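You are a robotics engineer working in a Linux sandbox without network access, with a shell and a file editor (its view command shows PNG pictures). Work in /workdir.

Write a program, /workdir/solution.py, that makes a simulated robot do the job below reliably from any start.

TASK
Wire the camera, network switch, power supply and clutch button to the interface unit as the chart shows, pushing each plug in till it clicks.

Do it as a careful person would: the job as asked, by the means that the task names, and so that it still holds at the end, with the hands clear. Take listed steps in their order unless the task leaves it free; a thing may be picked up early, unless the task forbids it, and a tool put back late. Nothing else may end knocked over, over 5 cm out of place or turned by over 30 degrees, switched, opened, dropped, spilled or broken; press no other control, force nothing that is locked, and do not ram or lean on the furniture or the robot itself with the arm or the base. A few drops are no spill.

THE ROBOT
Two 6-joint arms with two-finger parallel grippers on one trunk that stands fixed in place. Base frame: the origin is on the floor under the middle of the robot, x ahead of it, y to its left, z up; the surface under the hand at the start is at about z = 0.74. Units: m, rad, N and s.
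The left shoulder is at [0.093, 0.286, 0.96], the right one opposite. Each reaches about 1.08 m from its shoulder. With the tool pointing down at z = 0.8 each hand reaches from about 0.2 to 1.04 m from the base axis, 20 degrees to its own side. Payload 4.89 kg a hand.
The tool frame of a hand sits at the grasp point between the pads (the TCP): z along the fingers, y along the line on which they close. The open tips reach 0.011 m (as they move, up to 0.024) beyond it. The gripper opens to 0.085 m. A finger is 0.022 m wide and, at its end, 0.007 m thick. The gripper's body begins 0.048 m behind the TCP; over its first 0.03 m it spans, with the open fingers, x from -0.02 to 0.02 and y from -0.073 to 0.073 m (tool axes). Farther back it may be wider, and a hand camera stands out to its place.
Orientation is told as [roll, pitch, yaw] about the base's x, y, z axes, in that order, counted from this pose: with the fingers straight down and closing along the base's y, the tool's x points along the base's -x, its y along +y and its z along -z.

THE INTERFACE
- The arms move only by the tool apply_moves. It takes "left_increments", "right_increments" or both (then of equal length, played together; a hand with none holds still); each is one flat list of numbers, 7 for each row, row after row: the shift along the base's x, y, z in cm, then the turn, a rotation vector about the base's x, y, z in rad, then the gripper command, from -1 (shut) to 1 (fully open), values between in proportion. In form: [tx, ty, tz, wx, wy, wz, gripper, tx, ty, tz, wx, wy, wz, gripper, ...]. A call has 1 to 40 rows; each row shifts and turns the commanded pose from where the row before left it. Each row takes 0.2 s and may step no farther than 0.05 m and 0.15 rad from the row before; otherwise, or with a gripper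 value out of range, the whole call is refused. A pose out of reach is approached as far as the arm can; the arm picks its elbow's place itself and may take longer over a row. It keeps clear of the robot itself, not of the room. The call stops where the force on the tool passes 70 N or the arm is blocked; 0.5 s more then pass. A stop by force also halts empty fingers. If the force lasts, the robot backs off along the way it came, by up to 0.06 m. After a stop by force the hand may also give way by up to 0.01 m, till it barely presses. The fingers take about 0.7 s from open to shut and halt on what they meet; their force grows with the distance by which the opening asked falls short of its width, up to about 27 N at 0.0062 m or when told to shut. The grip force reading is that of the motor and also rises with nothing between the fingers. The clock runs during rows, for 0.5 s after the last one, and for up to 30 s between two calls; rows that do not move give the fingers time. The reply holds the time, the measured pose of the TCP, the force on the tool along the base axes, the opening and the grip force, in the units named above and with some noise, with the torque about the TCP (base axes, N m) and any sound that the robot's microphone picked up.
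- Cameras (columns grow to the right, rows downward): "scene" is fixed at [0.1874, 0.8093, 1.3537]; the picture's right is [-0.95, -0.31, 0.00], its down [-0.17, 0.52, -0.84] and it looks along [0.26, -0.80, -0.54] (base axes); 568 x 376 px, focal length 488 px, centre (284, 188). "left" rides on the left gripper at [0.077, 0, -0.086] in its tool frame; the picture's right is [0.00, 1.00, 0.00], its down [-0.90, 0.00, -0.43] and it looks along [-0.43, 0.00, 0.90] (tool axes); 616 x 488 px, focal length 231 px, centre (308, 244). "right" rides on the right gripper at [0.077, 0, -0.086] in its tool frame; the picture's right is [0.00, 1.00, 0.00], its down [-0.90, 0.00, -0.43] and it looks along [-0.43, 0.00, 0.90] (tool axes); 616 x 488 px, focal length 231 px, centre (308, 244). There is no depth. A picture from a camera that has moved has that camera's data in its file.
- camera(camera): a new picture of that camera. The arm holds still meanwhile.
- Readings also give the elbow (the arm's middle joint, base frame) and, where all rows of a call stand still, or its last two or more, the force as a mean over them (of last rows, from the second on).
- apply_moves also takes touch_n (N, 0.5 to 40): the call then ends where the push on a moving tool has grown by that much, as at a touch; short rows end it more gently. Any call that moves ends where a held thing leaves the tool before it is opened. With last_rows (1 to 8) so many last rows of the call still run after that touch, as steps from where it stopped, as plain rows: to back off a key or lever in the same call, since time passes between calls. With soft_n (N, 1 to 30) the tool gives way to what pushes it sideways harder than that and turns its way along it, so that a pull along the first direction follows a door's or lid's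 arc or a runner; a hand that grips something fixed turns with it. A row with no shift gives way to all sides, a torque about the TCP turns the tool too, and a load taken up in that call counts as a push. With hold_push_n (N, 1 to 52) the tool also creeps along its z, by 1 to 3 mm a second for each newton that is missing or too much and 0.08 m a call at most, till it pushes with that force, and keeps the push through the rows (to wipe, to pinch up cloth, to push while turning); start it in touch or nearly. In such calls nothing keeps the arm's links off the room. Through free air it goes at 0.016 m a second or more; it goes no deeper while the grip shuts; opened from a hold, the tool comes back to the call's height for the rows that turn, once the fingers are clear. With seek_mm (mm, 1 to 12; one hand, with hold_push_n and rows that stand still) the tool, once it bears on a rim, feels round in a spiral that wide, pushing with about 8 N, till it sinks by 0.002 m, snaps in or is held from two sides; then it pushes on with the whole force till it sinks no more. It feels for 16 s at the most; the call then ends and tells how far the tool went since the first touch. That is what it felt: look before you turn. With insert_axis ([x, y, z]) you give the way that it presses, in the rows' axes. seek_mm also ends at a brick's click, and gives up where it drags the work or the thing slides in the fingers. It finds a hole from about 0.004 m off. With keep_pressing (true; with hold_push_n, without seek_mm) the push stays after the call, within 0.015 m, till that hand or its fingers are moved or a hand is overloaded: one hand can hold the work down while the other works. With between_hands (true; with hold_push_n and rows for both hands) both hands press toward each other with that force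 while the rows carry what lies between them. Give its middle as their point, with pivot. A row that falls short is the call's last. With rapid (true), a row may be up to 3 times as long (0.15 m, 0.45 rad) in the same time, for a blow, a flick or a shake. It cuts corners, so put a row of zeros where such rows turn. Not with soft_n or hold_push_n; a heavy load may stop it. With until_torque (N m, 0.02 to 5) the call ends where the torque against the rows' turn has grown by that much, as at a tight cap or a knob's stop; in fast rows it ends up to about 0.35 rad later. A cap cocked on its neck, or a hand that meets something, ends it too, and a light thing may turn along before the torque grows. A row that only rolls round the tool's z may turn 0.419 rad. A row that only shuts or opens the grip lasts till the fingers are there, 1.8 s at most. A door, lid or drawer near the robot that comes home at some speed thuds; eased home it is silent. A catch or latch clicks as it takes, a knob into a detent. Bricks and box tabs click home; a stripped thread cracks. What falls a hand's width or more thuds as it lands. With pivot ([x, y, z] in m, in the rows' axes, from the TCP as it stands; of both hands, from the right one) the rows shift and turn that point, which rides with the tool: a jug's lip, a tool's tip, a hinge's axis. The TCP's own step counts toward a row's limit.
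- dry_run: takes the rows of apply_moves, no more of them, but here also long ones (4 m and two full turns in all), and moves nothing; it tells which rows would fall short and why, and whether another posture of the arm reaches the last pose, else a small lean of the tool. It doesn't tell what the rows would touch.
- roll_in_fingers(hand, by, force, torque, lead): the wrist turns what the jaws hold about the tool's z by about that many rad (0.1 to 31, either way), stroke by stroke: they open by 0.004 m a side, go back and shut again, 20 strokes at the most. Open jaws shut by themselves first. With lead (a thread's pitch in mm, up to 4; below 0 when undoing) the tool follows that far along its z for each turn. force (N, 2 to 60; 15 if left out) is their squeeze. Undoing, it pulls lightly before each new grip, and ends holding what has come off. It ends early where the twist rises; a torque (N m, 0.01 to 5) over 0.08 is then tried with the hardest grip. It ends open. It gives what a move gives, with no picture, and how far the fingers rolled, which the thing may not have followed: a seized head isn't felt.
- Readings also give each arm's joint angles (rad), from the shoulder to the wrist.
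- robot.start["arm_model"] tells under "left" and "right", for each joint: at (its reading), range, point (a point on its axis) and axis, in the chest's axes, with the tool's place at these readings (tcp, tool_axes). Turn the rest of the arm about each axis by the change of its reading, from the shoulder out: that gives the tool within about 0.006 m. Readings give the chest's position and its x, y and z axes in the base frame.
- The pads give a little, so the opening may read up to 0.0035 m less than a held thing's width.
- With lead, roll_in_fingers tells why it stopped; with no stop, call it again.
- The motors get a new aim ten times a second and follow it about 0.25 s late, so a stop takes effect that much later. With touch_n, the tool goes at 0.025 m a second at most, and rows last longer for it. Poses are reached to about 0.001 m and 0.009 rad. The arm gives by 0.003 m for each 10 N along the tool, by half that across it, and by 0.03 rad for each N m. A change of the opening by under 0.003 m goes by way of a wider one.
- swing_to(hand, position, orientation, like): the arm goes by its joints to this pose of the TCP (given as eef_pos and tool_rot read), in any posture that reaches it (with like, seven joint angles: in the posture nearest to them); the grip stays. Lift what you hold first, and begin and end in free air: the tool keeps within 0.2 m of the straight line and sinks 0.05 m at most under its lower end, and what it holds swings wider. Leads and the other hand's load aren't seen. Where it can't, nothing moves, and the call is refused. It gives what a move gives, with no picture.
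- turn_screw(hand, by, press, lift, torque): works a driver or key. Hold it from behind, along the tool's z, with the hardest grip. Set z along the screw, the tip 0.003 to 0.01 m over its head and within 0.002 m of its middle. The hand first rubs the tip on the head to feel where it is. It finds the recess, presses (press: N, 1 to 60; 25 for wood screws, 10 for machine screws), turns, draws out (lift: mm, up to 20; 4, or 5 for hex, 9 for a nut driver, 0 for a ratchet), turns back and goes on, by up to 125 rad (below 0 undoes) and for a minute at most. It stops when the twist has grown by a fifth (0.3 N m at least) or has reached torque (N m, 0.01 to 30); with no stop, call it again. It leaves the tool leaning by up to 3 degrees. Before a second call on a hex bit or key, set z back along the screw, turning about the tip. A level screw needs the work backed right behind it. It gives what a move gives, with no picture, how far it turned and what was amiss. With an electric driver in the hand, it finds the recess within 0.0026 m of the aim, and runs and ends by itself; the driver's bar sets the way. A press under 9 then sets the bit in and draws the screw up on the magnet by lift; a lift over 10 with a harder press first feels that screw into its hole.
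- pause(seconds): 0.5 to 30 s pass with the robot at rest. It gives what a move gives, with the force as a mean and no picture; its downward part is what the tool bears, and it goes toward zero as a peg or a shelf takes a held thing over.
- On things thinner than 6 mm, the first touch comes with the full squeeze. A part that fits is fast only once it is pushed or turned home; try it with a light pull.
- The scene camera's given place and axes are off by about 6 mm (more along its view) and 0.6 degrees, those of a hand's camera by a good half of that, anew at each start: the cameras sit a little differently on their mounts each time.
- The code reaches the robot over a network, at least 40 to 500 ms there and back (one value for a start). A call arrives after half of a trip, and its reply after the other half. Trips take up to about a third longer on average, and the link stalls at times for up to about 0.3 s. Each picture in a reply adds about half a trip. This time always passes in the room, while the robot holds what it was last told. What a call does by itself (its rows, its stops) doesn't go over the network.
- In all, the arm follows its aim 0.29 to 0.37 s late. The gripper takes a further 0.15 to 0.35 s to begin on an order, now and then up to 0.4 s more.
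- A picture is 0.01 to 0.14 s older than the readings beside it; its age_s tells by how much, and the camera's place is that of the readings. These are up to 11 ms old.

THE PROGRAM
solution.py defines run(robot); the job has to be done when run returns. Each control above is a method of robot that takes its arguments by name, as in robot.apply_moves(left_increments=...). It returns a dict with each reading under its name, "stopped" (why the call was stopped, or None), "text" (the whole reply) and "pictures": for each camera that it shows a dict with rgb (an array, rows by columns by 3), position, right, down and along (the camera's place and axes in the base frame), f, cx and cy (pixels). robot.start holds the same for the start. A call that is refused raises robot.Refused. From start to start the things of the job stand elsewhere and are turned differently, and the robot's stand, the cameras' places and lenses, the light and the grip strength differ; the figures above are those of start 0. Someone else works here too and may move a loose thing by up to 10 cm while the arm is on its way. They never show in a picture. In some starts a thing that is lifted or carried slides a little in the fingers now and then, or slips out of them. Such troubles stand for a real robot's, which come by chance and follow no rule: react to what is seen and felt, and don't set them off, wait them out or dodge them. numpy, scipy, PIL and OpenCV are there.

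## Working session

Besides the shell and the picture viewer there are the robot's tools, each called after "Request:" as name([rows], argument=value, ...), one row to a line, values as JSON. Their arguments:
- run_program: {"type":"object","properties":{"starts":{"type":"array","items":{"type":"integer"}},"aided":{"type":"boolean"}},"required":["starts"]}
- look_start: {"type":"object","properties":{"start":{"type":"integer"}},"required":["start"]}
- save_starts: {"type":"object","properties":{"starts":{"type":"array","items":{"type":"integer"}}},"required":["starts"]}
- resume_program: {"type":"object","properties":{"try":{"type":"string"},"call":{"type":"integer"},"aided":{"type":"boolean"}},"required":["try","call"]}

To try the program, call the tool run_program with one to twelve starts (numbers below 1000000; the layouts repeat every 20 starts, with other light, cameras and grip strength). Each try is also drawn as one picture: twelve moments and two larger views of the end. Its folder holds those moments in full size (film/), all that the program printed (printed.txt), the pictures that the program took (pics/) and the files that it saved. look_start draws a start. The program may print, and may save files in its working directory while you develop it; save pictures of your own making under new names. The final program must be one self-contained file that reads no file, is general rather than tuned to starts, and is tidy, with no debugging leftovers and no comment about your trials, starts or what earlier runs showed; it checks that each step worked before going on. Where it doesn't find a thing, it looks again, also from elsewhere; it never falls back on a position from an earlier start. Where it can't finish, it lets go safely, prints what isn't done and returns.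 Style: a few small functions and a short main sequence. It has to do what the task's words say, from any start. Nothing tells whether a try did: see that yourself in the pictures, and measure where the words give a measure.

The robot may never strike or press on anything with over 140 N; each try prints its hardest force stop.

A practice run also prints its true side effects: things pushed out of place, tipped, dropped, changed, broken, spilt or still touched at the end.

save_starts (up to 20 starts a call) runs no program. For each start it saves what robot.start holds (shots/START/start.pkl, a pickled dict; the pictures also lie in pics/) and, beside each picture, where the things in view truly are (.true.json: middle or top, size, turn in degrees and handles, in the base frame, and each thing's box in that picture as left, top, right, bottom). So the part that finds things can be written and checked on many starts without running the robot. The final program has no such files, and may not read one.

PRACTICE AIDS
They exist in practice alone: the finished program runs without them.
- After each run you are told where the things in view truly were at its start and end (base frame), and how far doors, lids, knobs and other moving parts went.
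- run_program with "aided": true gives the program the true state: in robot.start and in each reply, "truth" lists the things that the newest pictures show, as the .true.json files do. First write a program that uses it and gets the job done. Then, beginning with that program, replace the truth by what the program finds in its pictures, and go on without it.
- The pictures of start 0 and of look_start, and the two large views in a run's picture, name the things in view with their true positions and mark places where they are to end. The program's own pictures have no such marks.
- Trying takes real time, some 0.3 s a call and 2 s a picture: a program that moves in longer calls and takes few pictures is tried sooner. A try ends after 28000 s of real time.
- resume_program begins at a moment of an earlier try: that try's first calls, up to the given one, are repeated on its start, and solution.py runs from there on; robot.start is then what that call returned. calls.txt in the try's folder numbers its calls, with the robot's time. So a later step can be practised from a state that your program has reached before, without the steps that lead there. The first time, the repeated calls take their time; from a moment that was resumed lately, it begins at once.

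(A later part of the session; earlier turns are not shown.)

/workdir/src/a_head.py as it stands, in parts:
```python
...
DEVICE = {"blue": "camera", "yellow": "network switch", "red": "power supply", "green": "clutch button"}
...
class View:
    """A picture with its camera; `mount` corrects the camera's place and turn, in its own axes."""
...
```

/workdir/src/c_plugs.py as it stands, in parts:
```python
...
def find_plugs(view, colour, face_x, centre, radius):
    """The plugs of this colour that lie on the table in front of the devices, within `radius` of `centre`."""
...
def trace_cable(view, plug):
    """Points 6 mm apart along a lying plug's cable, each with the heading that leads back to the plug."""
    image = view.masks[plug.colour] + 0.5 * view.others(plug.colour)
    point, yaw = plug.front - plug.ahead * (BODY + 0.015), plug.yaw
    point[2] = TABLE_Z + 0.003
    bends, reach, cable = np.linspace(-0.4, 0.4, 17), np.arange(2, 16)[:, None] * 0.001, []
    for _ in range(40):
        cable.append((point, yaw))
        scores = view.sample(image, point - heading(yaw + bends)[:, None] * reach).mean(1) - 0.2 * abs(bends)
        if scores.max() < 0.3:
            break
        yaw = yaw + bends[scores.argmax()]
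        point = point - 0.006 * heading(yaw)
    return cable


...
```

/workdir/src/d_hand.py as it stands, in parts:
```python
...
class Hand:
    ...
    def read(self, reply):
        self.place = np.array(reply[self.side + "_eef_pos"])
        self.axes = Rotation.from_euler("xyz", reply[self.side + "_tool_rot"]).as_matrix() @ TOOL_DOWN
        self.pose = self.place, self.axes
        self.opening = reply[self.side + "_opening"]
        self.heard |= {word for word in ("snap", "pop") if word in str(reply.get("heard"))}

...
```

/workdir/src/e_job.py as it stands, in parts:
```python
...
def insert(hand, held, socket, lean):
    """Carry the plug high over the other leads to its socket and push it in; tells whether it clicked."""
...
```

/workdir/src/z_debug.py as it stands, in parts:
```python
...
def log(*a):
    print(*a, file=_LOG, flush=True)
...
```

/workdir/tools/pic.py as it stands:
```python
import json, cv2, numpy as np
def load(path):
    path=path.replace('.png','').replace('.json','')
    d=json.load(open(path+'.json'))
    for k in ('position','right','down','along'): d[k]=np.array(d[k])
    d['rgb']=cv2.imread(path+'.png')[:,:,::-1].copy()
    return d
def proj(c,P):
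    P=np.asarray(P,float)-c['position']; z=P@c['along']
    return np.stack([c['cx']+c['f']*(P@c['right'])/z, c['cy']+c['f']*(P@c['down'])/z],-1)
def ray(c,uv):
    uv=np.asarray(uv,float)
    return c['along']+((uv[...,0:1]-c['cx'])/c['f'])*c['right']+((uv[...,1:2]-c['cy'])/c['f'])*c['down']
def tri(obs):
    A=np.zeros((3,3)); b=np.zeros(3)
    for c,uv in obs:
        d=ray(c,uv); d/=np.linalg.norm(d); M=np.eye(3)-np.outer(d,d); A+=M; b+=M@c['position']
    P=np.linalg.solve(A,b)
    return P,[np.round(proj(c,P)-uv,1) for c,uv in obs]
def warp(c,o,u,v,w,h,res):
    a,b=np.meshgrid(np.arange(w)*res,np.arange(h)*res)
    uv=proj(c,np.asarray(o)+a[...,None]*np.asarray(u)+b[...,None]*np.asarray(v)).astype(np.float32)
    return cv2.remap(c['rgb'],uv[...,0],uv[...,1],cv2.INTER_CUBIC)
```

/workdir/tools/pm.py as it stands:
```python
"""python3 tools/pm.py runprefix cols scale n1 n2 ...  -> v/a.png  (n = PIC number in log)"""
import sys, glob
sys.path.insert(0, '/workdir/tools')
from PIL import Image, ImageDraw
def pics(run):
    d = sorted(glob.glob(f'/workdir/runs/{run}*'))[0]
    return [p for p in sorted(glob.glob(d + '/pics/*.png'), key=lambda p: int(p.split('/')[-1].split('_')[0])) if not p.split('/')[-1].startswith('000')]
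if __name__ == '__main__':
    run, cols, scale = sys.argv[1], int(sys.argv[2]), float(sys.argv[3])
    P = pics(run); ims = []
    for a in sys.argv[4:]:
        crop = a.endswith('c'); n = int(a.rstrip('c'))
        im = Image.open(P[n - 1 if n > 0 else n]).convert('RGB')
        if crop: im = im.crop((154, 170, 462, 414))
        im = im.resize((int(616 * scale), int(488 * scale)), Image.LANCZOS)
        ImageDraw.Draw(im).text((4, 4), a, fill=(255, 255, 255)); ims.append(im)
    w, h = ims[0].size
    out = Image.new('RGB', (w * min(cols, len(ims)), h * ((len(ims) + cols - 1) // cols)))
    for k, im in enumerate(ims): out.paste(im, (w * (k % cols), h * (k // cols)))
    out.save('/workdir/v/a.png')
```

View /workdir/v/a.png

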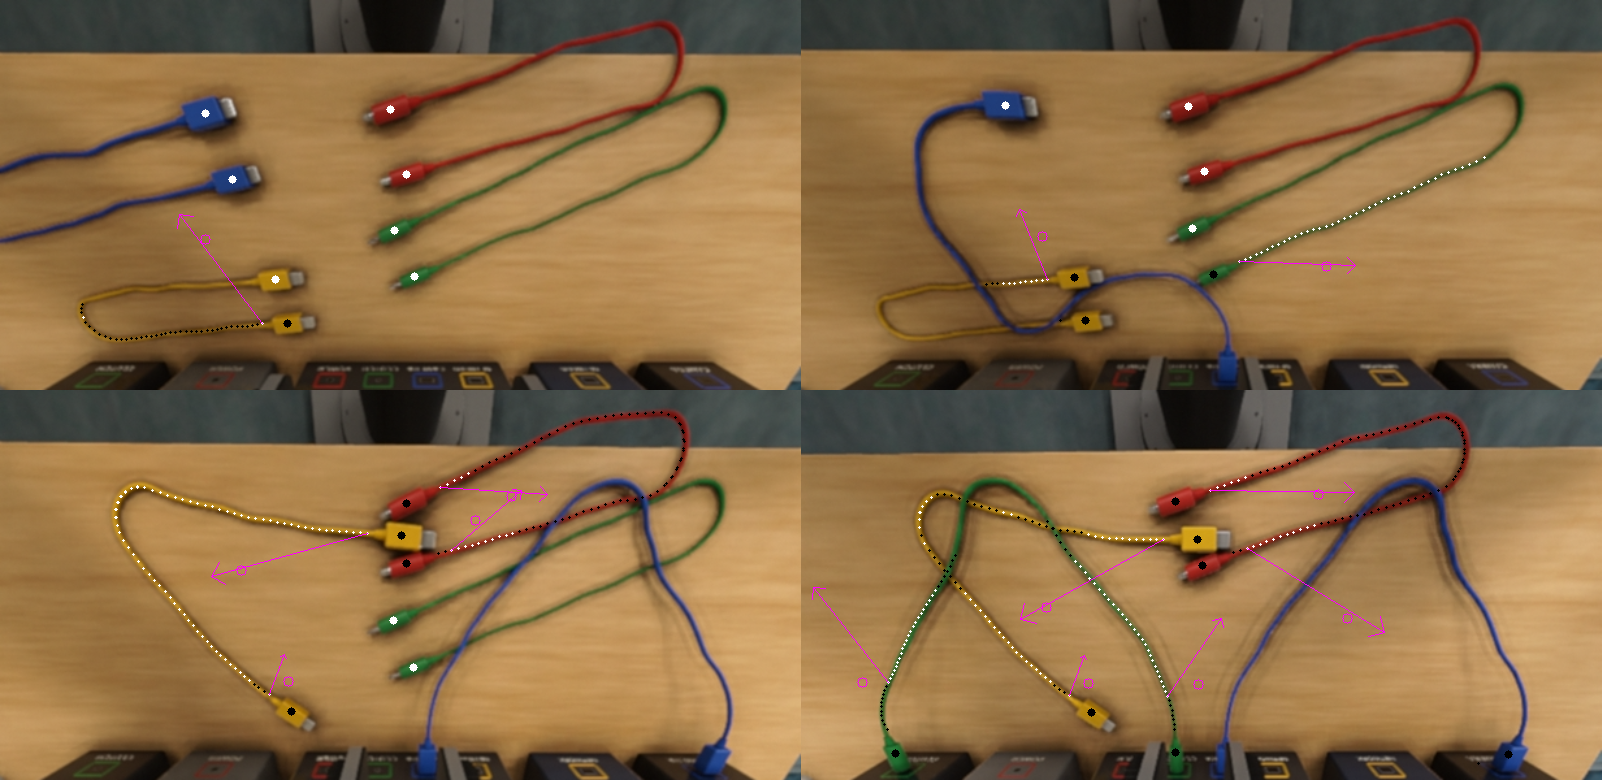

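Request:
run_program(starts=[1,0,4], aided=true)

```text
start 1: the program ran to its end; ended at 2045 s after 848 calls; force stops 0; side effects: none; picture: runs/012_start1/film.png
truly, at the start (base frame, m): blue lead middle [0.33, -0.316, 0.743]; blue plug middle [0.321, -0.153, 0.747], turned 12.0 degrees; blue plug middle [0.272, -0.163, 0.747], turned 12.0 degrees; yellow lead middle [0.453, -0.258, 0.743]; yellow plug middle [0.463, -0.123, 0.747], turned 6.0 degrees; yellow plug middle [0.413, -0.128, 0.747], turned 6.0 degrees; red lead middle [0.257, 0.122, 0.743]; red plug middle [0.316, 0.003, 0.747], turned -164.0 degrees; red plug middle [0.268, -0.011, 0.747], turned -164.0 degrees; green lead middle [0.322, 0.149, 0.743]; green plug middle [0.412, 0.01, 0.747], turned -156.0 degrees; green plug middle [0.366, -0.011, 0.747], turned -156.0 degrees; wiring chart middle [0.783, -0.171, 0.873], turned -92.0 degrees; gear cover middle [0.58, -0.59, 0.76], turned -90.0 degrees
truly, at the end (base frame, m): blue lead middle [0.283, 0.036, 0.669]; blue plug middle [0.499, 0.026, 0.78], turned -91.0 degrees; yellow lead middle [0.316, 0.075, 0.746]; yellow plug middle [0.501, 0.078, 0.78], turned -91.0 degrees; red lead middle [0.316, 0.048, 0.739]; red plug middle [0.498, -0.076, 0.78], turned -94.0 degrees; green lead middle [0.358, -0.177, 0.754]; green plug middle [0.502, -0.026, 0.78], turned -90.0 degrees; green plug middle [0.502, -0.325, 0.78], turned -90.0 degrees; thumb nut middle [0.48, -0.58, 0.747], turned -90.0 degrees; thumb nut middle [0.48, -0.64, 0.747], turned -90.0 degrees; new pinion middle [0.35, -0.65, 0.751], turned -90.0 degrees; gear cover middle [0.58, -0.59, 0.76], turned -90.0 degrees; toothed slide middle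 [0.325, -0.751, 0.76], turned -90.0 degrees; toothed slide middle [0.335, -0.869, 0.76], turned 90.0 degrees
Not plugged: {('blue', 'device'), ('red', 'device'), ('yellow', 'device')}

start 0: the program ran to its end; ended at 857 s after 437 calls; force stops 0; side effects: none; picture: runs/012_start0/film.png
truly, at the start (base frame, m): blue lead middle [0.416, -0.094, 0.743]; blue plug middle [0.387, 0.067, 0.747], turned 19.0 degrees; blue plug middle [0.339, 0.05, 0.747], turned 19.0 degrees; yellow lead middle [0.495, -0.057, 0.743]; yellow plug middle [0.499, 0.079, 0.747], turned 9.0 degrees; yellow plug middle [0.449, 0.071, 0.747], turned 9.0 degrees; red lead middle [0.376, 0.281, 0.743]; red plug middle [0.391, 0.148, 0.747], turned 176.0 degrees; red plug middle [0.341, 0.151, 0.747], turned 176.0 degrees; green lead middle [0.5, 0.353, 0.743]; green plug middle [0.539, 0.192, 0.747], turned -175.0 degrees; green plug middle [0.489, 0.187, 0.747], turned -175.0 degrees
truly, at the end (base frame, m): blue lead middle [0.408, 0.267, 0.753]; blue plug middle [0.549, 0.126, 0.78], turned -90.0 degrees; blue plug middle [0.549, 0.424, 0.78], turned -89.0 degrees; yellow lead middle [0.437, 0.195, 0.765]; yellow plug middle [0.55, 0.176, 0.781], turned -85.0 degrees; yellow plug middle [0.551, 0.3, 0.78], turned -90.0 degrees; red lead middle [0.498, 0.034, 0.77]; red plug middle [0.55, 0.022, 0.78], turned -91.0 degrees; red plug middle [0.55, -0.1, 0.78], turned -90.0 degrees; green lead middle [0.416, -0.031, 0.759]; green plug middle [0.535, 0.161, 0.749], turned -77.0 degrees; green plug middle [0.552, -0.225, 0.78], turned -90.0 degrees; toothed slide middle [0.375, -0.651, 0.76], turned -90.0 degrees; new pinion middle [0.4, -0.55, 0.751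], turned -90.0 degrees; thumb nut middle [0.53, -0.54, 0.747], turned -90.0 degrees; thumb nut middle [0.53, -0.48, 0.747], turned -90.0 degrees
Not plugged: {('green', 'unit')}

start 4: the program ran to its end; ended at 1620 s after 817 calls; force stops 0; side effects: none; picture: runs/012_start4/film.png
truly, at the start (base frame, m): blue lead middle [0.352, -0.326, 0.743]; blue plug middle [0.397, -0.17, 0.747], turned -7.0 degrees; blue plug middle [0.347, -0.163, 0.747], turned -7.0 degrees; yellow lead middle [0.521, -0.317, 0.743]; yellow plug middle [0.495, -0.181, 0.747], turned 36.0 degrees; yellow plug middle [0.454, -0.21, 0.747], turned 36.0 degrees; red lead middle [0.463, 0.225, 0.743]; red plug middle [0.512, 0.101, 0.747], turned -169.0 degrees; red plug middle [0.463, 0.092, 0.747], turned -169.0 degrees; green lead middle [0.414, 0.073, 0.743]; green plug middle [0.509, -0.064, 0.747], turned -154.0 degrees; green plug middle [0.464, -0.086, 0.747], turned -154.0 degrees; wiring chart middle [0.838, -0.219, 0.873], turned -83.0 degrees; gear cover middle [0.63, -0.69, 0.76], turned -90.0 degrees; thumb nut middle [0.53, -0.68, 0.747], turned -90.0 degrees
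truly, at the end (base frame, m): blue lead middle [0.409, 0.073, 0.752]; blue plug middle [0.549, -0.073, 0.78], turned -92.0 degrees; blue plug middle [0.549, 0.225, 0.78], turned -90.0 degrees; yellow lead middle [0.413, 0.046, 0.76]; yellow plug middle [0.551, -0.022, 0.78], turned -91.0 degrees; yellow plug middle [0.418, 0.172, 0.755], turned 144.0 degrees; red lead middle [0.422, -0.245, 0.759]; red plug middle [0.55, -0.178, 0.781], turned -90.0 degrees; red plug middle [0.55, -0.3, 0.78], turned -90.0 degrees; green lead middle [0.437, -0.281, 0.769]; green plug middle [0.552, -0.126, 0.78], turned -90.0 degrees; green plug middle [0.552, -0.425, 0.78], turned -90.0 degrees; thumb nut middle [0.53, -0.68, 0.747], turned -90.0 degrees; new pinion middle [0.4, -0.75, 0.751], turned -90.0 degrees; thumb nut middle [0.53, -0.74, 0.747], turned -90.0 degrees; gear cover middle [0.63, -0.69, 0.76], turned -90.0 degrees
Not plugged: {('yellow', 'device')}
```

```bash
cd /workdir; cat > tools/ev.sh <<'EOF'
#!/bin/bash
# events of a run
grep -E "=====|^-- |^depth|^slip|^inspect|PIC|left the tool|pop|out of reach|dry|!!" runs/$1*/log.txt | awk '/PIC/{p=$2; next} {print p, substr($0,1,130)}' | sed -n "${2:-1},${3:-400}p"
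EOF
chmod +x tools/ev.sh; tools/ev.sh 012_start1 1 70
```

```text
PIC21 ===== blue unit [1.7832 0.1    0.    ]
PIC23 slip 0.006934549328287209 [0.0002 0.0002 0.0069] 0.23347998969182937
PIC25 ===== blue unit BLOCKED
PIC26 #78 dry left hand would fall short: row 4, 5, 6, 7, 8 (row 4: joint 6 at its end (1 is at the shoulder); short by 0.004 m and 0.
PIC26 #79 dry left hand would fall short: row 4, 5, 6, 7, 8 (row 4: joint 6 at its end (1 is at the shoulder); short by 0.004 m and 0.
PIC26 ===== blue device BLOCKED
PIC26 #80 dry left hand would fall short: row 4, 5, 6 (row 4: joint 6 at its end (1 is at the shoulder); short by 0.008 m and 0.262 ra
PIC26 -- drag 6 22 [ 0.3251 -0.2145  0.743 ] [-0.7828  0.      0.    ] -> [ 0.3018 -0.3014  0.743 ] 1.603272481246993
PIC26 #92 t179/203 l n3 [0.299, -0.3031, 0.8487] [-0.005, 0.007, -1.54] F [-0.9, -0.1, 0.0] op 0.0164  left hand out of reach, approache
PIC28 ===== blue unit [1.4072 0.1    0.    ]
PIC30 slip 0.002225866526229007 [ 0.0002  0.0005 -0.0022] -0.07672268763910477
PIC30 depth [ 0.0096 -0.      0.0005] {'snap'}
PIC32 ===== blue device BLOCKED
PIC32 -- drag 0 40 [ 0.2426 -0.1579  0.743 ] [-3.0542  0.      0.    ] -> [ 0.2668 -0.2342  0.743 ] 2.205025505694262
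PIC32 #134 t272/317 l n3 [0.256, -0.2289, 0.8436] [-0.001, -0.002, 2.205] F [-0.5, -0.1, 0.4] op 0.0161  left hand out of reach, approac
PIC34 ===== blue device BLOCKED
PIC34 #139 dry left hand would fall short: row 1, 2, 3, 4, 5, 6, 7, 8 (row 1: the arm would meet the other arm; short by 0.003 m and 0.
PIC34 #140 dry left hand would fall short: row 1, 3, 4 (row 1: the arm would meet the other arm; short by 0.014 m and 0.087 rad; no cle
PIC34 #141 dry left hand would fall short: row 1, 2, 3, 4, 5, 6, 7, 8, 9 (row 1: the arm would meet the other arm; short by 0.002 m and
PIC34 #142 dry left hand would fall short: row 1, 2, 3, 4 (row 1: the arm would meet the other arm; short by 0.027 m and 0.314 rad; no 
PIC34 #143 dry left hand would fall short: row 1, 2, 3, 4, 5, 6, 7, 8, 9 (row 1: the arm would meet the other arm; short by 0.002 m and
PIC34 -- drag 0 24 [ 0.2628 -0.2287  0.743 ] [-0.114  0.    -0.3  ] -> [ 0.2778 -0.3679  0.743 ] 1.8746620408173054
PIC37 #164 dry left hand would fall short: row 3, 4, 5, 6, 7, 8, 9, 10 (row 3: the arm would meet the other arm; short by 0.002 m and 0
PIC37 #165 dry left hand would fall short: row 4, 5, 6, 7, 8, 9, 10 (row 4: joint 6 at its end (1 is at the shoulder); short by 0.002 m
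PIC37 ===== blue device BLOCKED
PIC37 #166 dry left hand would fall short: row 4, 5, 6, 7, 8 (row 4: joint 6 at its end (1 is at the shoulder); short by 0.005 m and 0.
PIC37 #167 dry left hand would fall short: row 1, 2, 3, 4 (row 1: the arm would meet the other arm; short by 0.018 m and 0.122 rad; no 
PIC37 #168 dry left hand would fall short: row 5, 6, 7, 8, 9 (row 5: joint 6 at its end (1 is at the shoulder); short by 0.005 m and 0.
PIC37 #169 dry left hand would fall short: row 1, 2, 3, 4 (row 1: the arm is stretched; short by 0.006 m and 0.07 rad; no clear posture
PIC37 #170 dry left hand would fall short: row 3, 4, 5, 6, 7, 8, 9 (row 3: the arm would meet the other arm; short by 0.001 m and 0.105
PIC37 #171 dry left hand would fall short: row 1, 2, 3, 4 (row 1: the arm would meet the other arm; short by 0.021 m and 0.244 rad; no 
PIC37 #172 dry left hand would fall short: row 5, 6, 7, 8, 9 (row 5: joint 6 at its end (1 is at the shoulder); short by 0.005 m and 0.
PIC37 #173 dry left hand would fall short: row 2, 3, 4, 5 (row 2: joint 3 at its end (1 is at the shoulder); short by 0.019 m and 0.279
PIC37 #174 dry left hand would fall short: row 3, 4, 5, 6, 7, 8, 9 (row 3: the arm would meet the other arm; short by 0.004 m and 0.297
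PIC37 #175 dry left hand would fall short: row 1, 2, 3, 4, 5 (row 1: the arm would meet the other arm; short by 0.006 m and 0.105 rad; 
PIC37 #176 dry left hand would fall short: row 4, 5, 6, 7, 8 (row 4: joint 6 at its end (1 is at the shoulder); short by 0.006 m and 0.
PIC37 #177 dry left hand would fall short: row 1, 2, 3, 4 (row 1: the arm would meet the other arm; short by 0.012 m and 0.087 rad; no 
PIC37 #178 dry left hand would fall short: row 6, 7, 8 (row 6: the arm would meet the other arm; short by 0.033 m and 0.0 rad; another 
PIC37 #179 dry left hand would fall short: row 2, 3, 4 (row 2: the arm would meet the other arm; short by 0.031 m and 0.0 rad; another 
PIC37 #180 dry left hand would fall short: row 6, 7 (row 6: the arm would meet the other arm; short by 0.041 m and 0.384 rad; no clear 
PIC37 #181 dry left hand would fall short: row 4, 5 (row 4: the arm would meet the other arm; short by 0.047 m and 0.436 rad; no clear 
PIC37 #182 dry left hand would fall short: row 6, 7 (row 6: the arm would meet the other arm; short by 0.023 m and 0.209 rad; no clear 
PIC37 #183 dry left hand would fall short: row 4, 5 (row 4: the arm would meet the other arm; short by 0.024 m and 0.209 rad; no clear 
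PIC37 #184 dry left hand would fall short: row 7 (row 7: the arm would meet the other arm; short by 0.046 m and 0.419 rad; no clear pos
PIC37 #185 dry left hand would fall short: row 5 (row 5: the arm would meet the other arm; short by 0.048 m and 0.419 rad; no clear pos
PIC37 #186 dry left hand would fall short: row 7 (row 7: the arm would meet the other arm; short by 0.033 m and 0.262 rad; no clear pos
PIC37 #187 dry left hand would fall short: row 5 (row 5: the arm would meet the other arm; short by 0.036 m and 0.279 rad; no clear pos
PIC37 #188 dry left hand would fall short: row 6 (row 6: the arm would meet the other arm; short by 0.004 m and 0.017 rad; no clear pos
PIC37 #189 dry left hand would fall short: row 4 (row 4: the arm would meet the other arm; short by 0.005 m and 0.017 rad; no clear pos
PIC37 -- drag 14 37 [ 0.3532 -0.3183  0.743 ] [-2.1123  0.      0.    ] -> [ 0.2713 -0.2608  0.743 ] -1.6145568449260472
PIC37 #201 t372/449 l n3 [0.265, -0.2629, 0.8372] [0.003, -0.002, -1.615] F [-0.6, 0.3, 0.3] op 0.0156  left hand out of reach, approach
PIC38 #204 t382/458 l n10 [0.2851, -0.2389, 0.8818] [0.0, 0.189, -0.002] F [0.5, -0.1, -0.3] op 0.0156  left hand out of reach, approach
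PIC39 #206 t384/461 l n1 [0.2846, -0.2389, 0.8839] [-0.002, 0.189, -0.002] F [0.6, -0.3, 0.0] op 0.0156  left hand out of reach, approac
PIC42 #216 t416/487 l n10 [0.2844, -0.2382, 0.8837] [0.0, 0.194, 0.001] F [-0.2, 0.2, -0.6] op 0.0156  left hand out of reach, approache
PIC43 #218 t417/489 l n1 [0.2845, -0.2382, 0.8841] [-0.002, 0.194, 0.001] F [-0.4, -0.1, -1.0] op 0.0156  left hand out of reach, approa
PIC47 ===== yellow unit BLOCKED
PIC48 ===== yellow device BLOCKED
PIC48 -- drag 36 40 [ 0.453  -0.3571  0.743 ] [-0.1848  0.      0.    ] -> [ 0.4063 -0.2687  0.743 ] 1.393451832095828
PIC50 ===== yellow unit BLOCKED
PIC51 ===== yellow device BLOCKED
PIC53 ===== yellow unit BLOCKED
PIC54 ===== yellow device BLOCKED
PIC56 ===== yellow unit BLOCKED
PIC57 ===== yellow device BLOCKED
PIC57 -- drag 8 40 [ 0.3891 -0.1644  0.743 ] [1.7852 0.     0.    ] -> [ 0.2621 -0.2235  0.743 ] 0.8689352428161744
PIC57 #278 t563/656 l n4 [0.265, -0.2249, 0.7817] [0.002, -0.002, 0.874] F [0.3, -0.1, 0.3] op 0.0156  left hand out of reach, approache
PIC57 #279 t564/657 l n3 [0.265, -0.2248, 0.7816] [0.002, -0.002, 0.874] F [0.4, 0.0, 0.2] op 0.0156  left hand out of reach, approached
PIC59 ===== yellow unit BLOCKED
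PIC60 ===== yellow device BLOCKED
PIC60 -- drag 1 24 [ 0.2919 -0.1925  0.743 ] [0.8282 0.     0.    ] -> [ 0.3131 -0.2592  0.743 ] 1.5369285962999344
```

View /workdir/runs/012_start1/film.png

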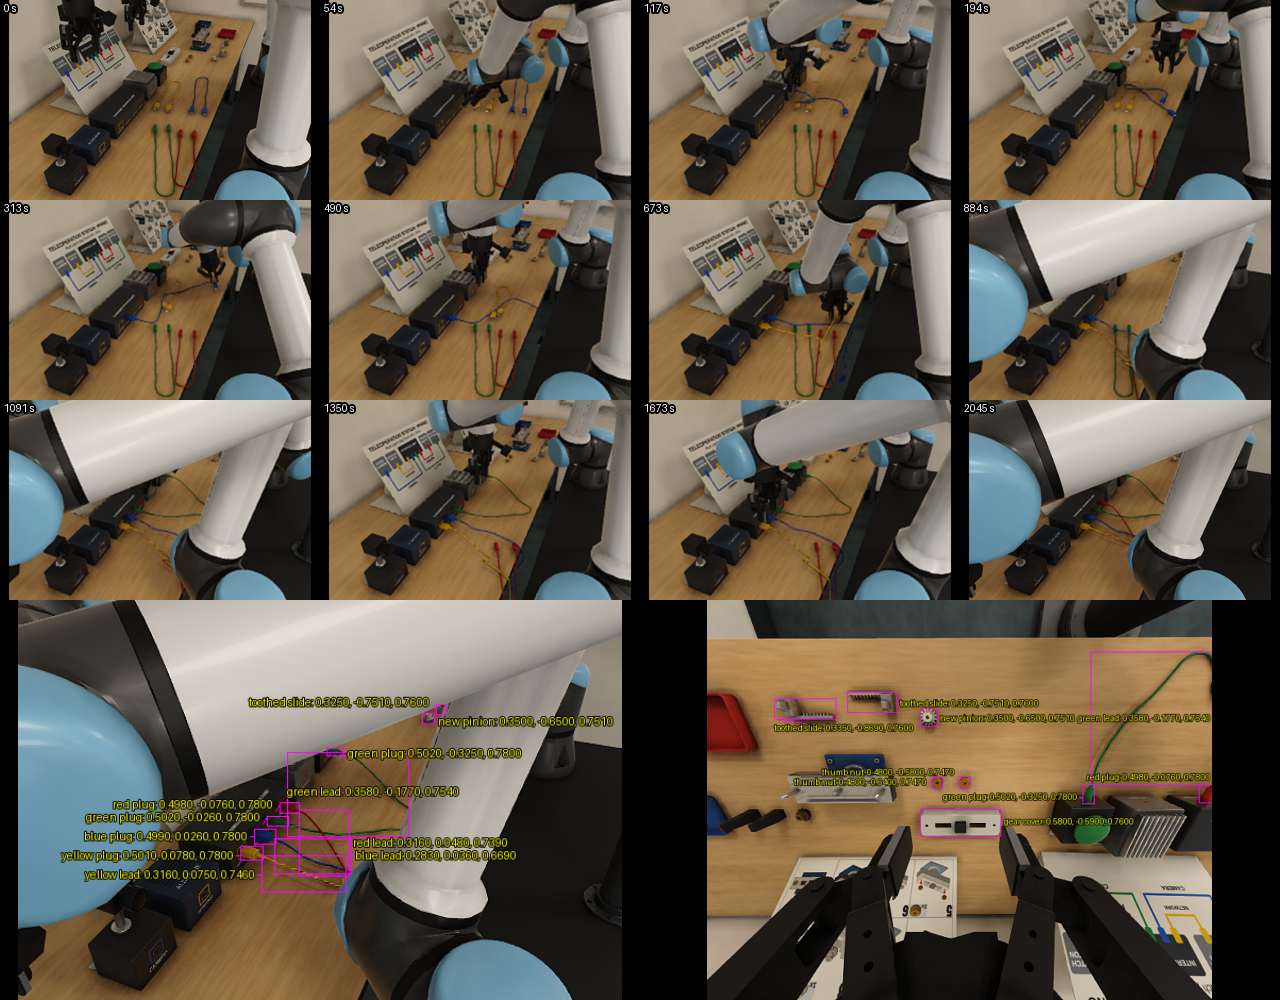

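```bash
cd /workdir && python3 tools/pm.py 012_start1 4 0.62 20 23c 24 27 31 33 36 40 46 49 55 61; grep -n -A14 "===== blue unit" runs/012_start1/log.txt | head -40 | cut -c1-190; grep -m1 -A30 "PIC23" runs/012_start1/log.txt | head -5 | cut -c1-200
```

```text
56:===== blue unit [1.7832 0.1    0.    ]
57-#51 t100/97 l n19 [0.3193, -0.1554, 0.9031] [-0.004, -0.098, 1.784] F [-0.6, -0.1, 0.4] op 0.0287 
58-#52 t102/98 l n5 [0.319, -0.1545, 0.8154] [-0.004, -0.098, 1.782] F [0.17, -0.14, -0.37] op 0.0287 
59-#53 PIC22 left
60-  ?close blue at [ 0.3194 -0.1532  0.747 ] yaw 103 pitch -0.0 m 0.92 ERR [ 0.1  1.6 -0. ] yaw 1 true tilt 90 z [0.74, 0.754]
61-#54 t104/101 l n2 [0.3197, -0.1544, 0.7873] [-0.003, -0.098, 1.791] F [0.6, 0.5, 0.3] op 0.0287 
62-#55 t105/101 l n1 [0.3196, -0.1572, 0.7874] [-0.003, -0.098, 1.791] F [0.1, -0.9, 0.1] op 0.0287 
63-#56 t107/103 l n6 [0.3191, -0.1583, 0.7673] [-0.003, -0.098, 1.791] F [0.3, 0.4, -0.6] op 0.0287 {'touch_n': 4}
64-#57 t109/104 l n2 [0.319, -0.1584, 0.7672] [-0.003, -0.098, 1.791] F [-0.02, 0.01, -0.04] op 0.018 
65-#58 t111/106 l n4 [0.3181, -0.1596, 0.7992] [-0.003, -0.098, 1.791] F [1.0, -0.3, 0.4] op 0.018 
66-#59 t113/109 l n7 [0.3422, -0.1113, 0.9428] [-0.003, -0.098, 1.791] F [0.6, -0.4, -0.3] op 0.018 
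67-#60 t117/118 l n17 [0.4132, 0.0245, 0.9408] [0.004, -0.101, 0.002] F [-0.9, 0.0, 0.0] op 0.018 
68-#61 t120/122 l n6 [0.4585, 0.0243, 0.8237] [0.004, -0.101, 0.002] F [0.6, 1.2, -0.2] op 0.018 
69-#62 t121/124 l n2 [0.4646, 0.0247, 0.8032] [0.004, -0.101, 0.002] F [0.9, 0.0, -0.1] op 0.018 
70-#63 PIC23 left
--
89:===== blue unit BLOCKED
90-#76 t152/164 l n4 [0.2943, -0.1577, 0.8816] [-0.003, 0.197, -0.002] F [-0.36, -0.04, 0.14] op 0.0289 
91-#77 PIC26 left
92-  ?above blue at [ 0.2425 -0.1598  0.747 ] yaw 157 pitch -0.0 m 0.91 ERR [0.5 0.  0. ] yaw 1 true tilt 90 z [0.74, 0.754]
93-#78 dry left hand would fall short: row 4, 5, 6, 7, 8 (row 4: joint 6 at its end (1 is at the shoulder); short by 0.004 m and 0.
94-#79 dry left hand would fall short: row 4, 5, 6, 7, 8 (row 4: joint 6 at its end (1 is at the shoulder); short by 0.004 m and 0.
95-===== blue device BLOCKED
96-#80 dry left hand would fall short: row 4, 5, 6 (row 4: joint 6 at its end (1 is at the shoulder); short by 0.008 m and 0.262 ra
97--- drag 6 22 [ 0.3251 -0.2145  0.743 ] [-0.7828  0.      0.    ] -> [ 0.3018 -0.3014  0.743 ] 1.603272481246993
98-#82 t156/169 l n9 [0.3212, -0.2139, 0.9007] [0.002, -0.004, -0.784] F [-0.1, 0.1, -0.1] op 0.0159 
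99-#83 t159/170 l n8 [0.3218, -0.2127, 0.7866] [0.002, -0.004, -0.784] F [-1.2, -1.2, 0.4] op 0.0159 
100-#84 t160/171 l n1 [0.3245, -0.2139, 0.7845] [0.002, -0.004, -0.784] F [-0.9, -0.3, 0.4] op 0.0159 
101-#85 t162/173 l n6 [0.3244, -0.2153, 0.7642] [0.002, -0.004, -0.784] F [0.2, 1.0, 0.5] op 0.0159 {'touch_n': 4} stopped in row 6 (left hand): the force on the tool changed by as much as w
102-#86 t164/175 l n2 [0.3243, -0.2153, 0.7642] [0.002, -0.004, -0.784] F [-0.08, 0.03, 0.24] op 0.0034 
103-#87 t165/178 l n2 [0.3251, -0.2156, 0.782] [0.002, -0.004, -0.784] F [-0.5, 0.9, 0.1] op 0.0034 
--
116:===== blue unit [1.4072 0.1    0.    ]
117-#98 t194/219 l n16 [0.2992, -0.2393, 0.8992] [0.006, -0.103, 1.409] F [-0.5, -0.4, 0.3] op 0.0297 
118-#99 t196/220 l n5 [0.3012, -0.2388, 0.8131] [0.006, -0.103, 1.409] F [0.35, -0.53, -0.55] op 0.0297 
119-#100 PIC29 left
120-  ?close blue at [ 0.298  -0.2352  0.747 ] yaw 81 pitch -0.0 m 0.92 ERR [-0.4  0.9 -0. ] yaw 1 true tilt 90 z [0.74, 0.754]
121-#101 t197/223 l n2 [0.2981, -0.2392, 0.7846] [0.006, -0.103, 1.409] F [0.6, 0.0, 0.0] op 0.0297 
122-#102 t198/224 l n1 [0.298, -0.2388, 0.787] [0.006, -0.103, 1.409] F [-0.2, 0.3, 0.7] op 0.0297 
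123-#103 t200/226 l n6 [0.2981, -0.2387, 0.7668] [0.006, -0.103, 1.409] F [0.1, -1.4, -0.2] op 0.0297 {'touch_n': 4}
#63 PIC23 left
  ?carried blue at [0.4696 0.0248 0.783 ] yaw 0 pitch 0.1 m 0.00 ERR [-0.4 -0.2  0. ] yaw -1 true tilt 90 z [0.776, 0.79]
  ?fit blue at [0.4704 0.025  0.7843] yaw 0 pitch 13.4 m 0.92 ERR [ 0.4 -0.   1.3] yaw -1 true tilt 90 z [0.776, 0.79]
slip 0.006934549328287209 [0.0002 0.0002 0.0069] 0.23347998969182937
#64 t123/129 l n4 [0.4314, 0.0241, 0.8037] [0.004, -0.101, 0.002] F [0.5, 0.3, -0.1] op 0.018 
```

View /workdir/v/a.png

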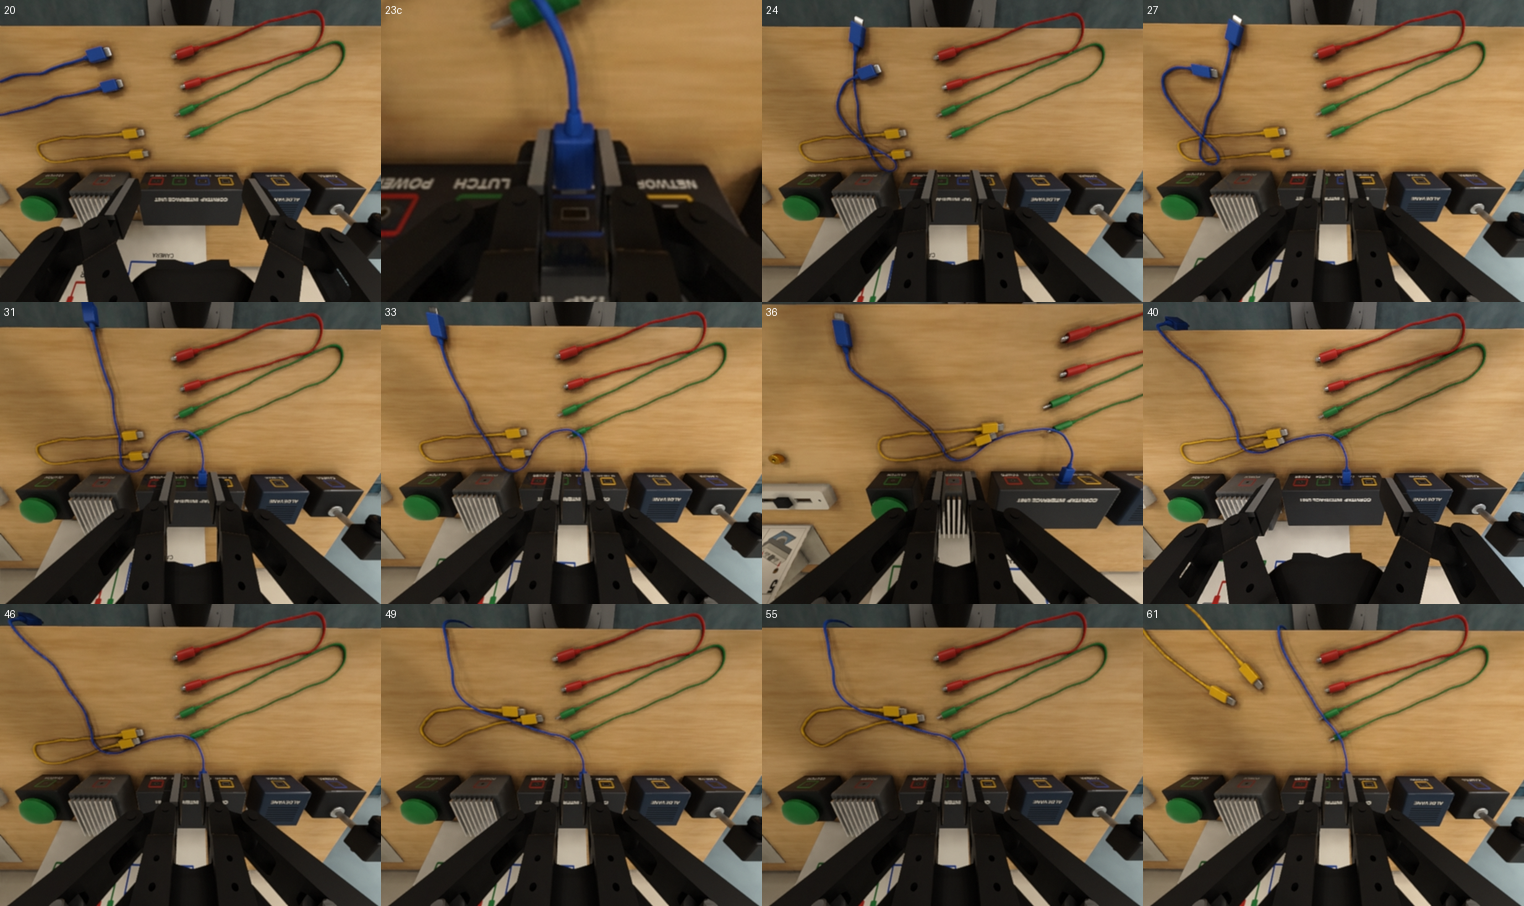

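```bash
cd /workdir && tools/ev.sh 012_start0 | grep -v " dry " | cut -c1-120 | head -60; python3 - <<'EOF'
import pickle,numpy as np
np.set_printoptions(precision=3,suppress=True)
s=pickle.load(open('shots/1/start.pkl','rb'))
for side in ('left','right'):
    m=s['arm_model'][side]
    print(side, m.keys() if isinstance(m,dict) else type(m))
    for j in m['joints']: print('  ',j)
    print(m['tcp'])
EOF
```

```text
PIC21 ===== blue unit [1.9107 0.1    0.    ]
PIC23 slip 0.0019395297714485096 [0.0013 0.0007 0.0013] 0.02306515119825061
PIC23 depth [ 0.0088 -0.0001 -0.0001] {'snap'}
PIC25 ===== blue device [1.841 0.3   0.   ]
PIC27 slip 0.002139969308039404 [ 0.0013  0.0003 -0.0017] -0.05587285268228681
PIC27 depth [0.0095 0.0002 0.0021] {'snap'}
PIC29 ===== yellow unit BLOCKED
PIC30 ===== yellow device [1.8635 0.1    0.    ]
PIC32 slip 0.001352096348519412 [ 0.001   0.0005 -0.0008] 0.03348343343114053
PIC32 depth [ 0.0123 -0.0003 -0.0001] {'snap'}
PIC34 ===== yellow unit BLOCKED
PIC34 -- drag 0 24 [0.4949 0.1054 0.743 ] [-0.3304  0.      0.3   ] -> [0.4562 0.0595 0.743 ] 0.49382814412473675
PIC36 ===== yellow unit [-0.4489  0.1     0.    ]
PIC38 slip 0.004098356026597202 [ 0.002   0.0006 -0.0035] -0.056190796106274005
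PIC38 depth [ 0.015   0.0002 -0.0019] {'snap'}
PIC40 ===== red unit BLOCKED
PIC41 ===== red device BLOCKED
PIC41 -- drag 0 40 [0.394  0.1922 0.743 ] [-1.6261  0.      0.    ] -> [0.4472 0.2884 0.743 ] -1.9811083403918037
PIC43 ===== red unit [-1.5886  0.1     0.    ]
PIC45 slip 0.0020718158286589824 [ 0.0015  0.0002 -0.0014] -0.007940558658792306
PIC45 depth [ 0.0098 -0.0005  0.0005] {'snap'}
PIC47 ===== red device BLOCKED
PIC47 -- drag 0 10 [0.4028 0.1937 0.743 ] [0.3109 0.     0.    ] -> [0.455  0.0638 0.743 ] 2.160064274397608
PIC49 ===== red device [2.5545 0.1    0.    ]
PIC51 slip 0.001859301762071628 [ 0.0006  0.0005 -0.0017] -0.023547064058573233
PIC51 depth [ 0.0105 -0.0003  0.0001] {'snap'}
PIC53 ===== green unit BLOCKED
PIC54 ===== green device [-1.4901  0.3     0.    ]
PIC56 slip 0.002724027138653481 [ 0.0004 -0.0005  0.0026] 0.0803477975673534
PIC56 depth [ 0.0149 -0.0003 -0.0004] {'snap'}
PIC58 ===== green unit BLOCKED
PIC60 ===== green unit BLOCKED
PIC62 ===== green unit BLOCKED
PIC64 ===== green unit BLOCKED
PIC66 ===== green unit BLOCKED
PIC68 ===== green unit BLOCKED
PIC70 ===== green unit BLOCKED
PIC72 ===== green unit BLOCKED
PIC74 ===== green unit BLOCKED
PIC75 inspect ('green', 'device') 0.8 [ 1.4301 -0.017   0.0642]
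PIC76 inspect ('red', 'device') 0.91 [-0.3965  0.0697 -0.0207]
PIC77 inspect ('red', 'unit') 0.83 [0.6953 0.3567 0.0173]
PIC78 inspect ('blue', 'unit') 0.77 [4.9835 0.8186 0.1801]
PIC79 inspect ('yellow', 'unit') 0.91 [-2.1603 -1.0564 -0.0546]
PIC80 inspect ('yellow', 'device') 0.9 [-1.2572  0.0127 -0.0742]
PIC81 inspect ('blue', 'device') 0.78 [ 5.1187 -0.3037  0.1768]
PIC83 ===== green unit BLOCKED
PIC85 ===== green unit BLOCKED
PIC87 ===== green unit BLOCKED
PIC89 ===== green unit BLOCKED
PIC91 ===== green unit BLOCKED
PIC93 ===== green unit BLOCKED
PIC95 ===== green unit BLOCKED
PIC97 ===== green unit BLOCKED
PIC99 ===== green unit BLOCKED
PIC101 ===== green unit BLOCKED
PIC102 inspect ('green', 'device') 0.8 [ 1.3282 -0.1256  0.0623]
PIC103 inspect ('red', 'device') 0.9 [-0.2546  0.0259 -0.0175]
PIC104 inspect ('red', 'unit') 0.87 [0.1794 0.4081 0.0007]
PIC105 inspect ('blue', 'unit') 0.77 [5.0641 0.8543 0.1897]
left dict_keys(['at', 'range', 'point', 'axis', 'slides', 'tcp', 'tool_axes'])Traceback (most recent call last):
  File "<stdin>", line 7, in <module>
KeyError: 'joints'
```

```bash
cd /workdir && python3 tools/pm.py 012_start0 4 0.62 20 24 28 33 35 39 42 46 48 52 57 58; python3 - <<'EOF'
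import pickle,numpy as np
np.set_printoptions(precision=3,suppress=True)
s=pickle.load(open('shots/1/start.pkl','rb'))
for side in ('left','right'):
    m=s['arm_model'][side]
    print(side)
    for a in zip(m['at'],m['range'],m['point'],m['axis']): print('  ',*[np.round(x,3) for x in a])
    print(m['tcp'])
EOF
```

```text
left
   0.217 [-2.967  2.967] [0.06 0.42 0.  ] [ 0.  0. -1.]
   0.054 [-1.658  1.955] [0.03  0.285 0.   ] [0.215 0.976 0.   ]
   0.0 [0. 0.] [0.03  0.285 0.   ] [0. 0. 0.]
   1.634 [0.035 2.862] [0.081 0.408 0.424] [0.215 0.976 0.   ]
   1.688 [-1.152  4.765] [0.461 0.324 0.378] [-0.215 -0.976  0.   ]
   1.571 [-2.967  2.967] [0.434 0.2   0.378] [ 0.976 -0.215  0.   ]
   0.217 [-3.054  3.054] [0.531 0.179 0.278] [0. 0. 1.]
[0.5313, 0.1788, 0.1365]
right
   0.087 [-2.967  2.967] [ 0.06 -0.42  0.  ] [0. 0. 1.]
   0.172 [-1.658  1.955] [ 0.048 -0.282  0.   ] [-0.087  0.996  0.   ]
   0.0 [0. 0.] [ 0.048 -0.282  0.   ] [0. 0. 0.]
   1.668 [0.035 2.862] [ 0.132 -0.407  0.419] [-0.087  0.996  0.   ]
   1.84 [-1.152  4.765] [ 0.508 -0.374  0.314] [ 0.087 -0.996  0.   ]
   1.571 [-2.967  2.967] [ 0.497 -0.248  0.314] [-0.996 -0.087 -0.   ]
   0.087 [-3.054  3.054] [ 0.597 -0.239  0.214] [ 0.  0. -1.]
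[0.597, -0.2388, 0.0725]
```

View /workdir/v/a.png

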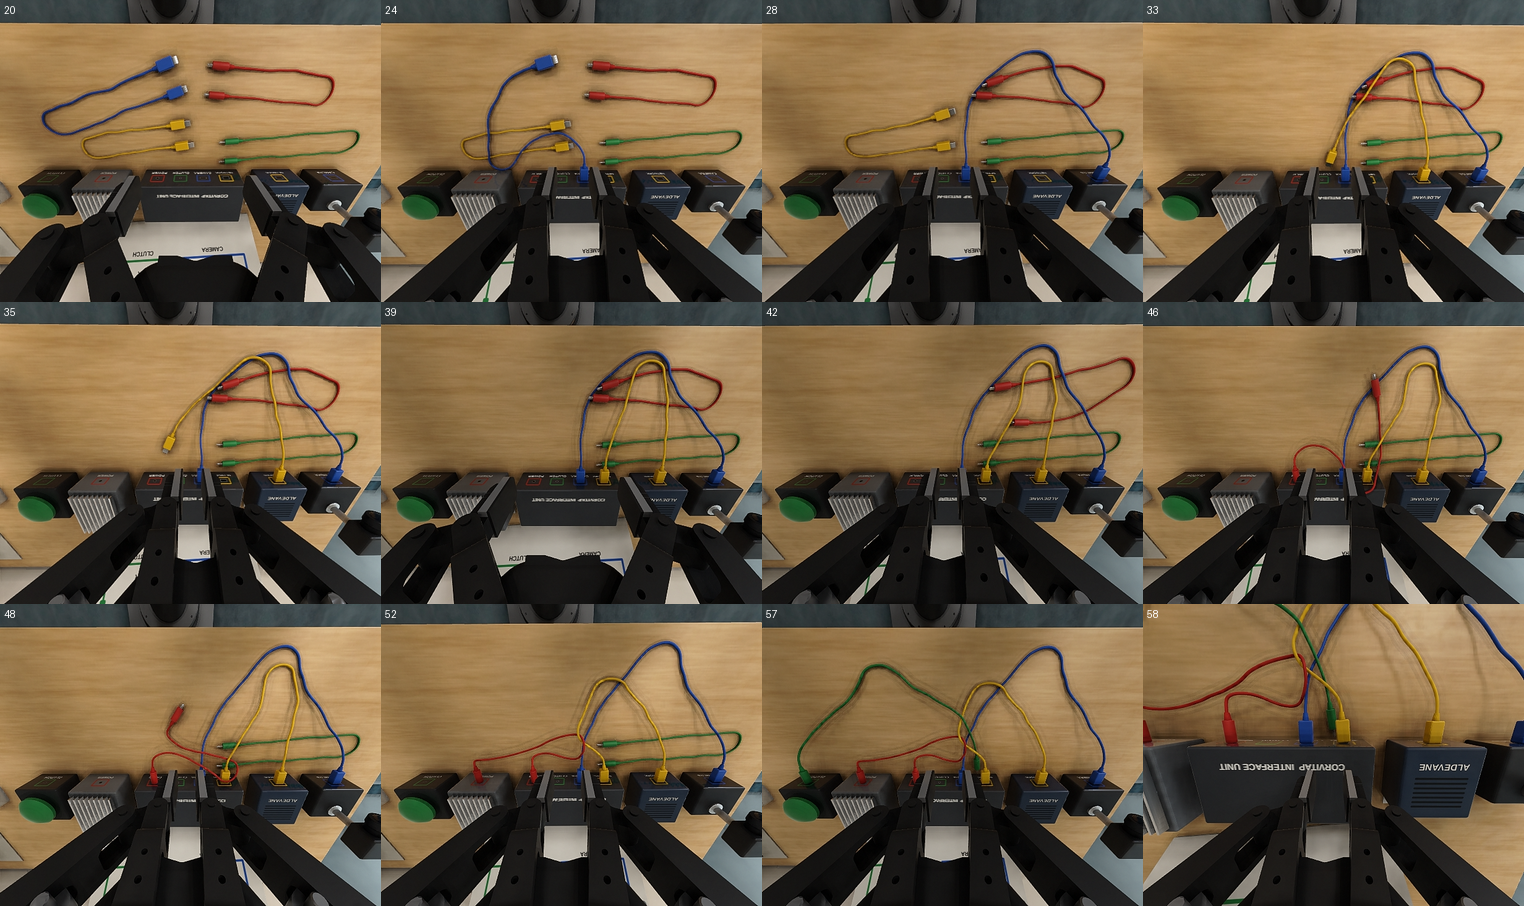

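```bash
cd /workdir && cat > /tmp/t3.py <<'EOF'
import sys; sys.path.insert(0,'/workdir/tools')
for f in 'a_head b_sockets c_plugs'.split(): exec(open(f'/workdir/src/{f}.py').read().replace('range(40)','range(140)').replace('-0.4, 0.4, 17','-0.7, 0.7, 29'))
from pm import pics
from pic import load
for run,fx in (('012_start0',.5654),('012_start1',.5148),('012_start4',.565)):
    v=View(load(pics(run)[19]),np.zeros(6))
    for c in DEVICE:
        P=find_plugs(v,c,fx,v.place,.4)
        if len(P)==2:
            cab=np.array([p for p,_ in trace_cable(v,P[0])]); t=P[1].front-P[1].ahead*.045
            d=np.linalg.norm((cab-t)[:,:2],axis=1); print(run,c,round(d.argmin()*.006+.09,3),round(d.min(),3))
EOF
python3 /tmp/t3.py; grep -n -A22 "===== red device \[" runs/012_start0/log.txt | cut -c1-150 | tail -12; for r in 0 1 4; do grep " t[0-9]*/" runs/012_start$r/log.txt | tail -1 | cut -c1-30; done; grep -n -B3 -A3 "PIC39" runs/012_start0/log.txt | cut -c1-150; grep -A3 sightings runs/012_start0/log.txt
```

```text
012_start0 blue 0.642 0.001
012_start0 yellow 0.516 0.003
012_start0 red 0.516 0.001
012_start0 green 0.636 0.002
012_start1 blue 0.09 0.051
012_start1 yellow 0.516 0.003
012_start1 red 0.516 0.002
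012_start1 green 0.642 0.002
012_start4 blue 0.624 0.001
012_start4 yellow 0.504 0.0
012_start4 red 0.09 0.05
012_start4 green 0.636 0.002
304-#246 t442/550 r n7 [0.4343, 0.0281, 0.9415] [0.0, -0.103, 2.552] F [0.6, 0.5, -1.2] op 0.0135 
305-#247 t447/562 r n24 [0.4666, -0.0985, 0.9405] [0.0, -0.099, -0.004] F [0.3, 0.8, -1.1] op 0.0141 
306-#248 t449/567 r n6 [0.5109, -0.0996, 0.8183] [0.0, -0.099, -0.004] F [0.1, 0.7, -0.6] op 0.0136 
307-#249 t450/568 r n2 [0.5162, -0.0993, 0.7994] [0.0, -0.099, -0.004] F [-0.5, 1.0, -0.2] op 0.0136 
308-#250 PIC51 right
309-  ?carried red at [ 0.5214 -0.0993  0.781 ] yaw -0 pitch -0.1 m 0.00 ERR [ 0.4 -0.3  0. ] yaw -0 true tilt 90 z [0.773, 0.789]
310-  ?fit red at [ 0.5221 -0.099   0.7799] yaw 0 pitch -1.3 m 0.94 ERR [ 1.1 -0.  -1.1] yaw 0 true tilt 90 z [0.773, 0.789]
311-slip 0.001859301762071628 [ 0.0006  0.0005 -0.0017] -0.023547064058573233
312-#251 t452/571 r n1 [0.5307, -0.0997, 0.7981] [0.0, -0.099, -0.004] F [0.8, 0.0, -0.6] op 0.0136 
313-#252 t453/572 r n1 [0.5305, -0.0996, 0.7992] [0.0, -0.099, -0.004] F [0.7, 0.7, -0.2] op 0.0136 
314-#253 t454/573 r n1 [0.5298, -0.0997, 0.7993] [0.0, -0.099, -0.004] F [0.2, 0.8, 0.5] op 0.0136 
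315-#254 t455/574 r n1 [0.5296, -0.0997, 0.7983] [0.0, -0.099, -0.004] F [0.4, 0.6, -0.1] op 0.0136 
#437 t857/951 l n6 [0.4191, 0.
#848 t2045/2305 l n14 [0.4063,
#817 t1620/1952 l n11 [0.4158,
206-#168 t291/356 l n2 [0.5327, 0.1788, 0.9015] [0.005, -0.061, 0.0] F [0.1, -0.1, 0.3] op 0.0287 
207-#169 t294/358 l n12 [0.4221, 0.6015, 1.048] [0.0, 0.0, 0.004] F [0.2, 0.8, 0.9] op 0.0287 
208-#170 t299/361 r n20 [0.4448, 0.1023, 0.9583] [0.0, -0.004, 0.002] F [0.04, 0.6, 0.14] op 0.085 
209:#171 PIC39 right
210-  ?survey red at [0.3686 0.1777 0.747 ] yaw -72 pitch -0.0 m 0.94 ERR [ 0.1 -0.5 -0. ] yaw 0 true tilt 90 z [0.739, 0.755]
211-  ?survey red at [0.3921 0.1625 0.747 ] yaw -93 pitch -0.0 m 0.93 ERR [-0.5  0.1  0. ] yaw -0 true tilt 90 z [0.74, 0.754]
212-#172 t305/368 r n5 [0.4486, 0.1637, 0.8785] [0.002, 0.197, 0.004] F [-0.17, 0.86, -0.38] op 0.085 
sightings 72 [0.6179 1.8221 2.07  ] [12, 13, 13, 12, 8, 3, 8, 3] {'left': array([-0.0021, -0.0007,  0.0021, -0.0031,  0.0046,  0.0026]), 'right': array([ 0.0034,  0.0016,  0.0019,  0.0062, -0.0002,  0.0012])} [[ 0.5651  0.5651  0.5652  0.5652  0.5651  0.5649  0.5655  0.5655]
 [ 0.0223  0.0742  0.1261  0.1782 -0.0997 -0.2246  0.3003  0.4254]
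 [ 0.7802  0.7802  0.7802  0.7802  0.7802  0.7802  0.7801  0.7801]]
#46 t81/81 l n15 [0.4435, 0.0968, 0.9638] [0.002, -0.002, 0.0] F [0.0, -0.77, -0.22] op 0.0853 
```

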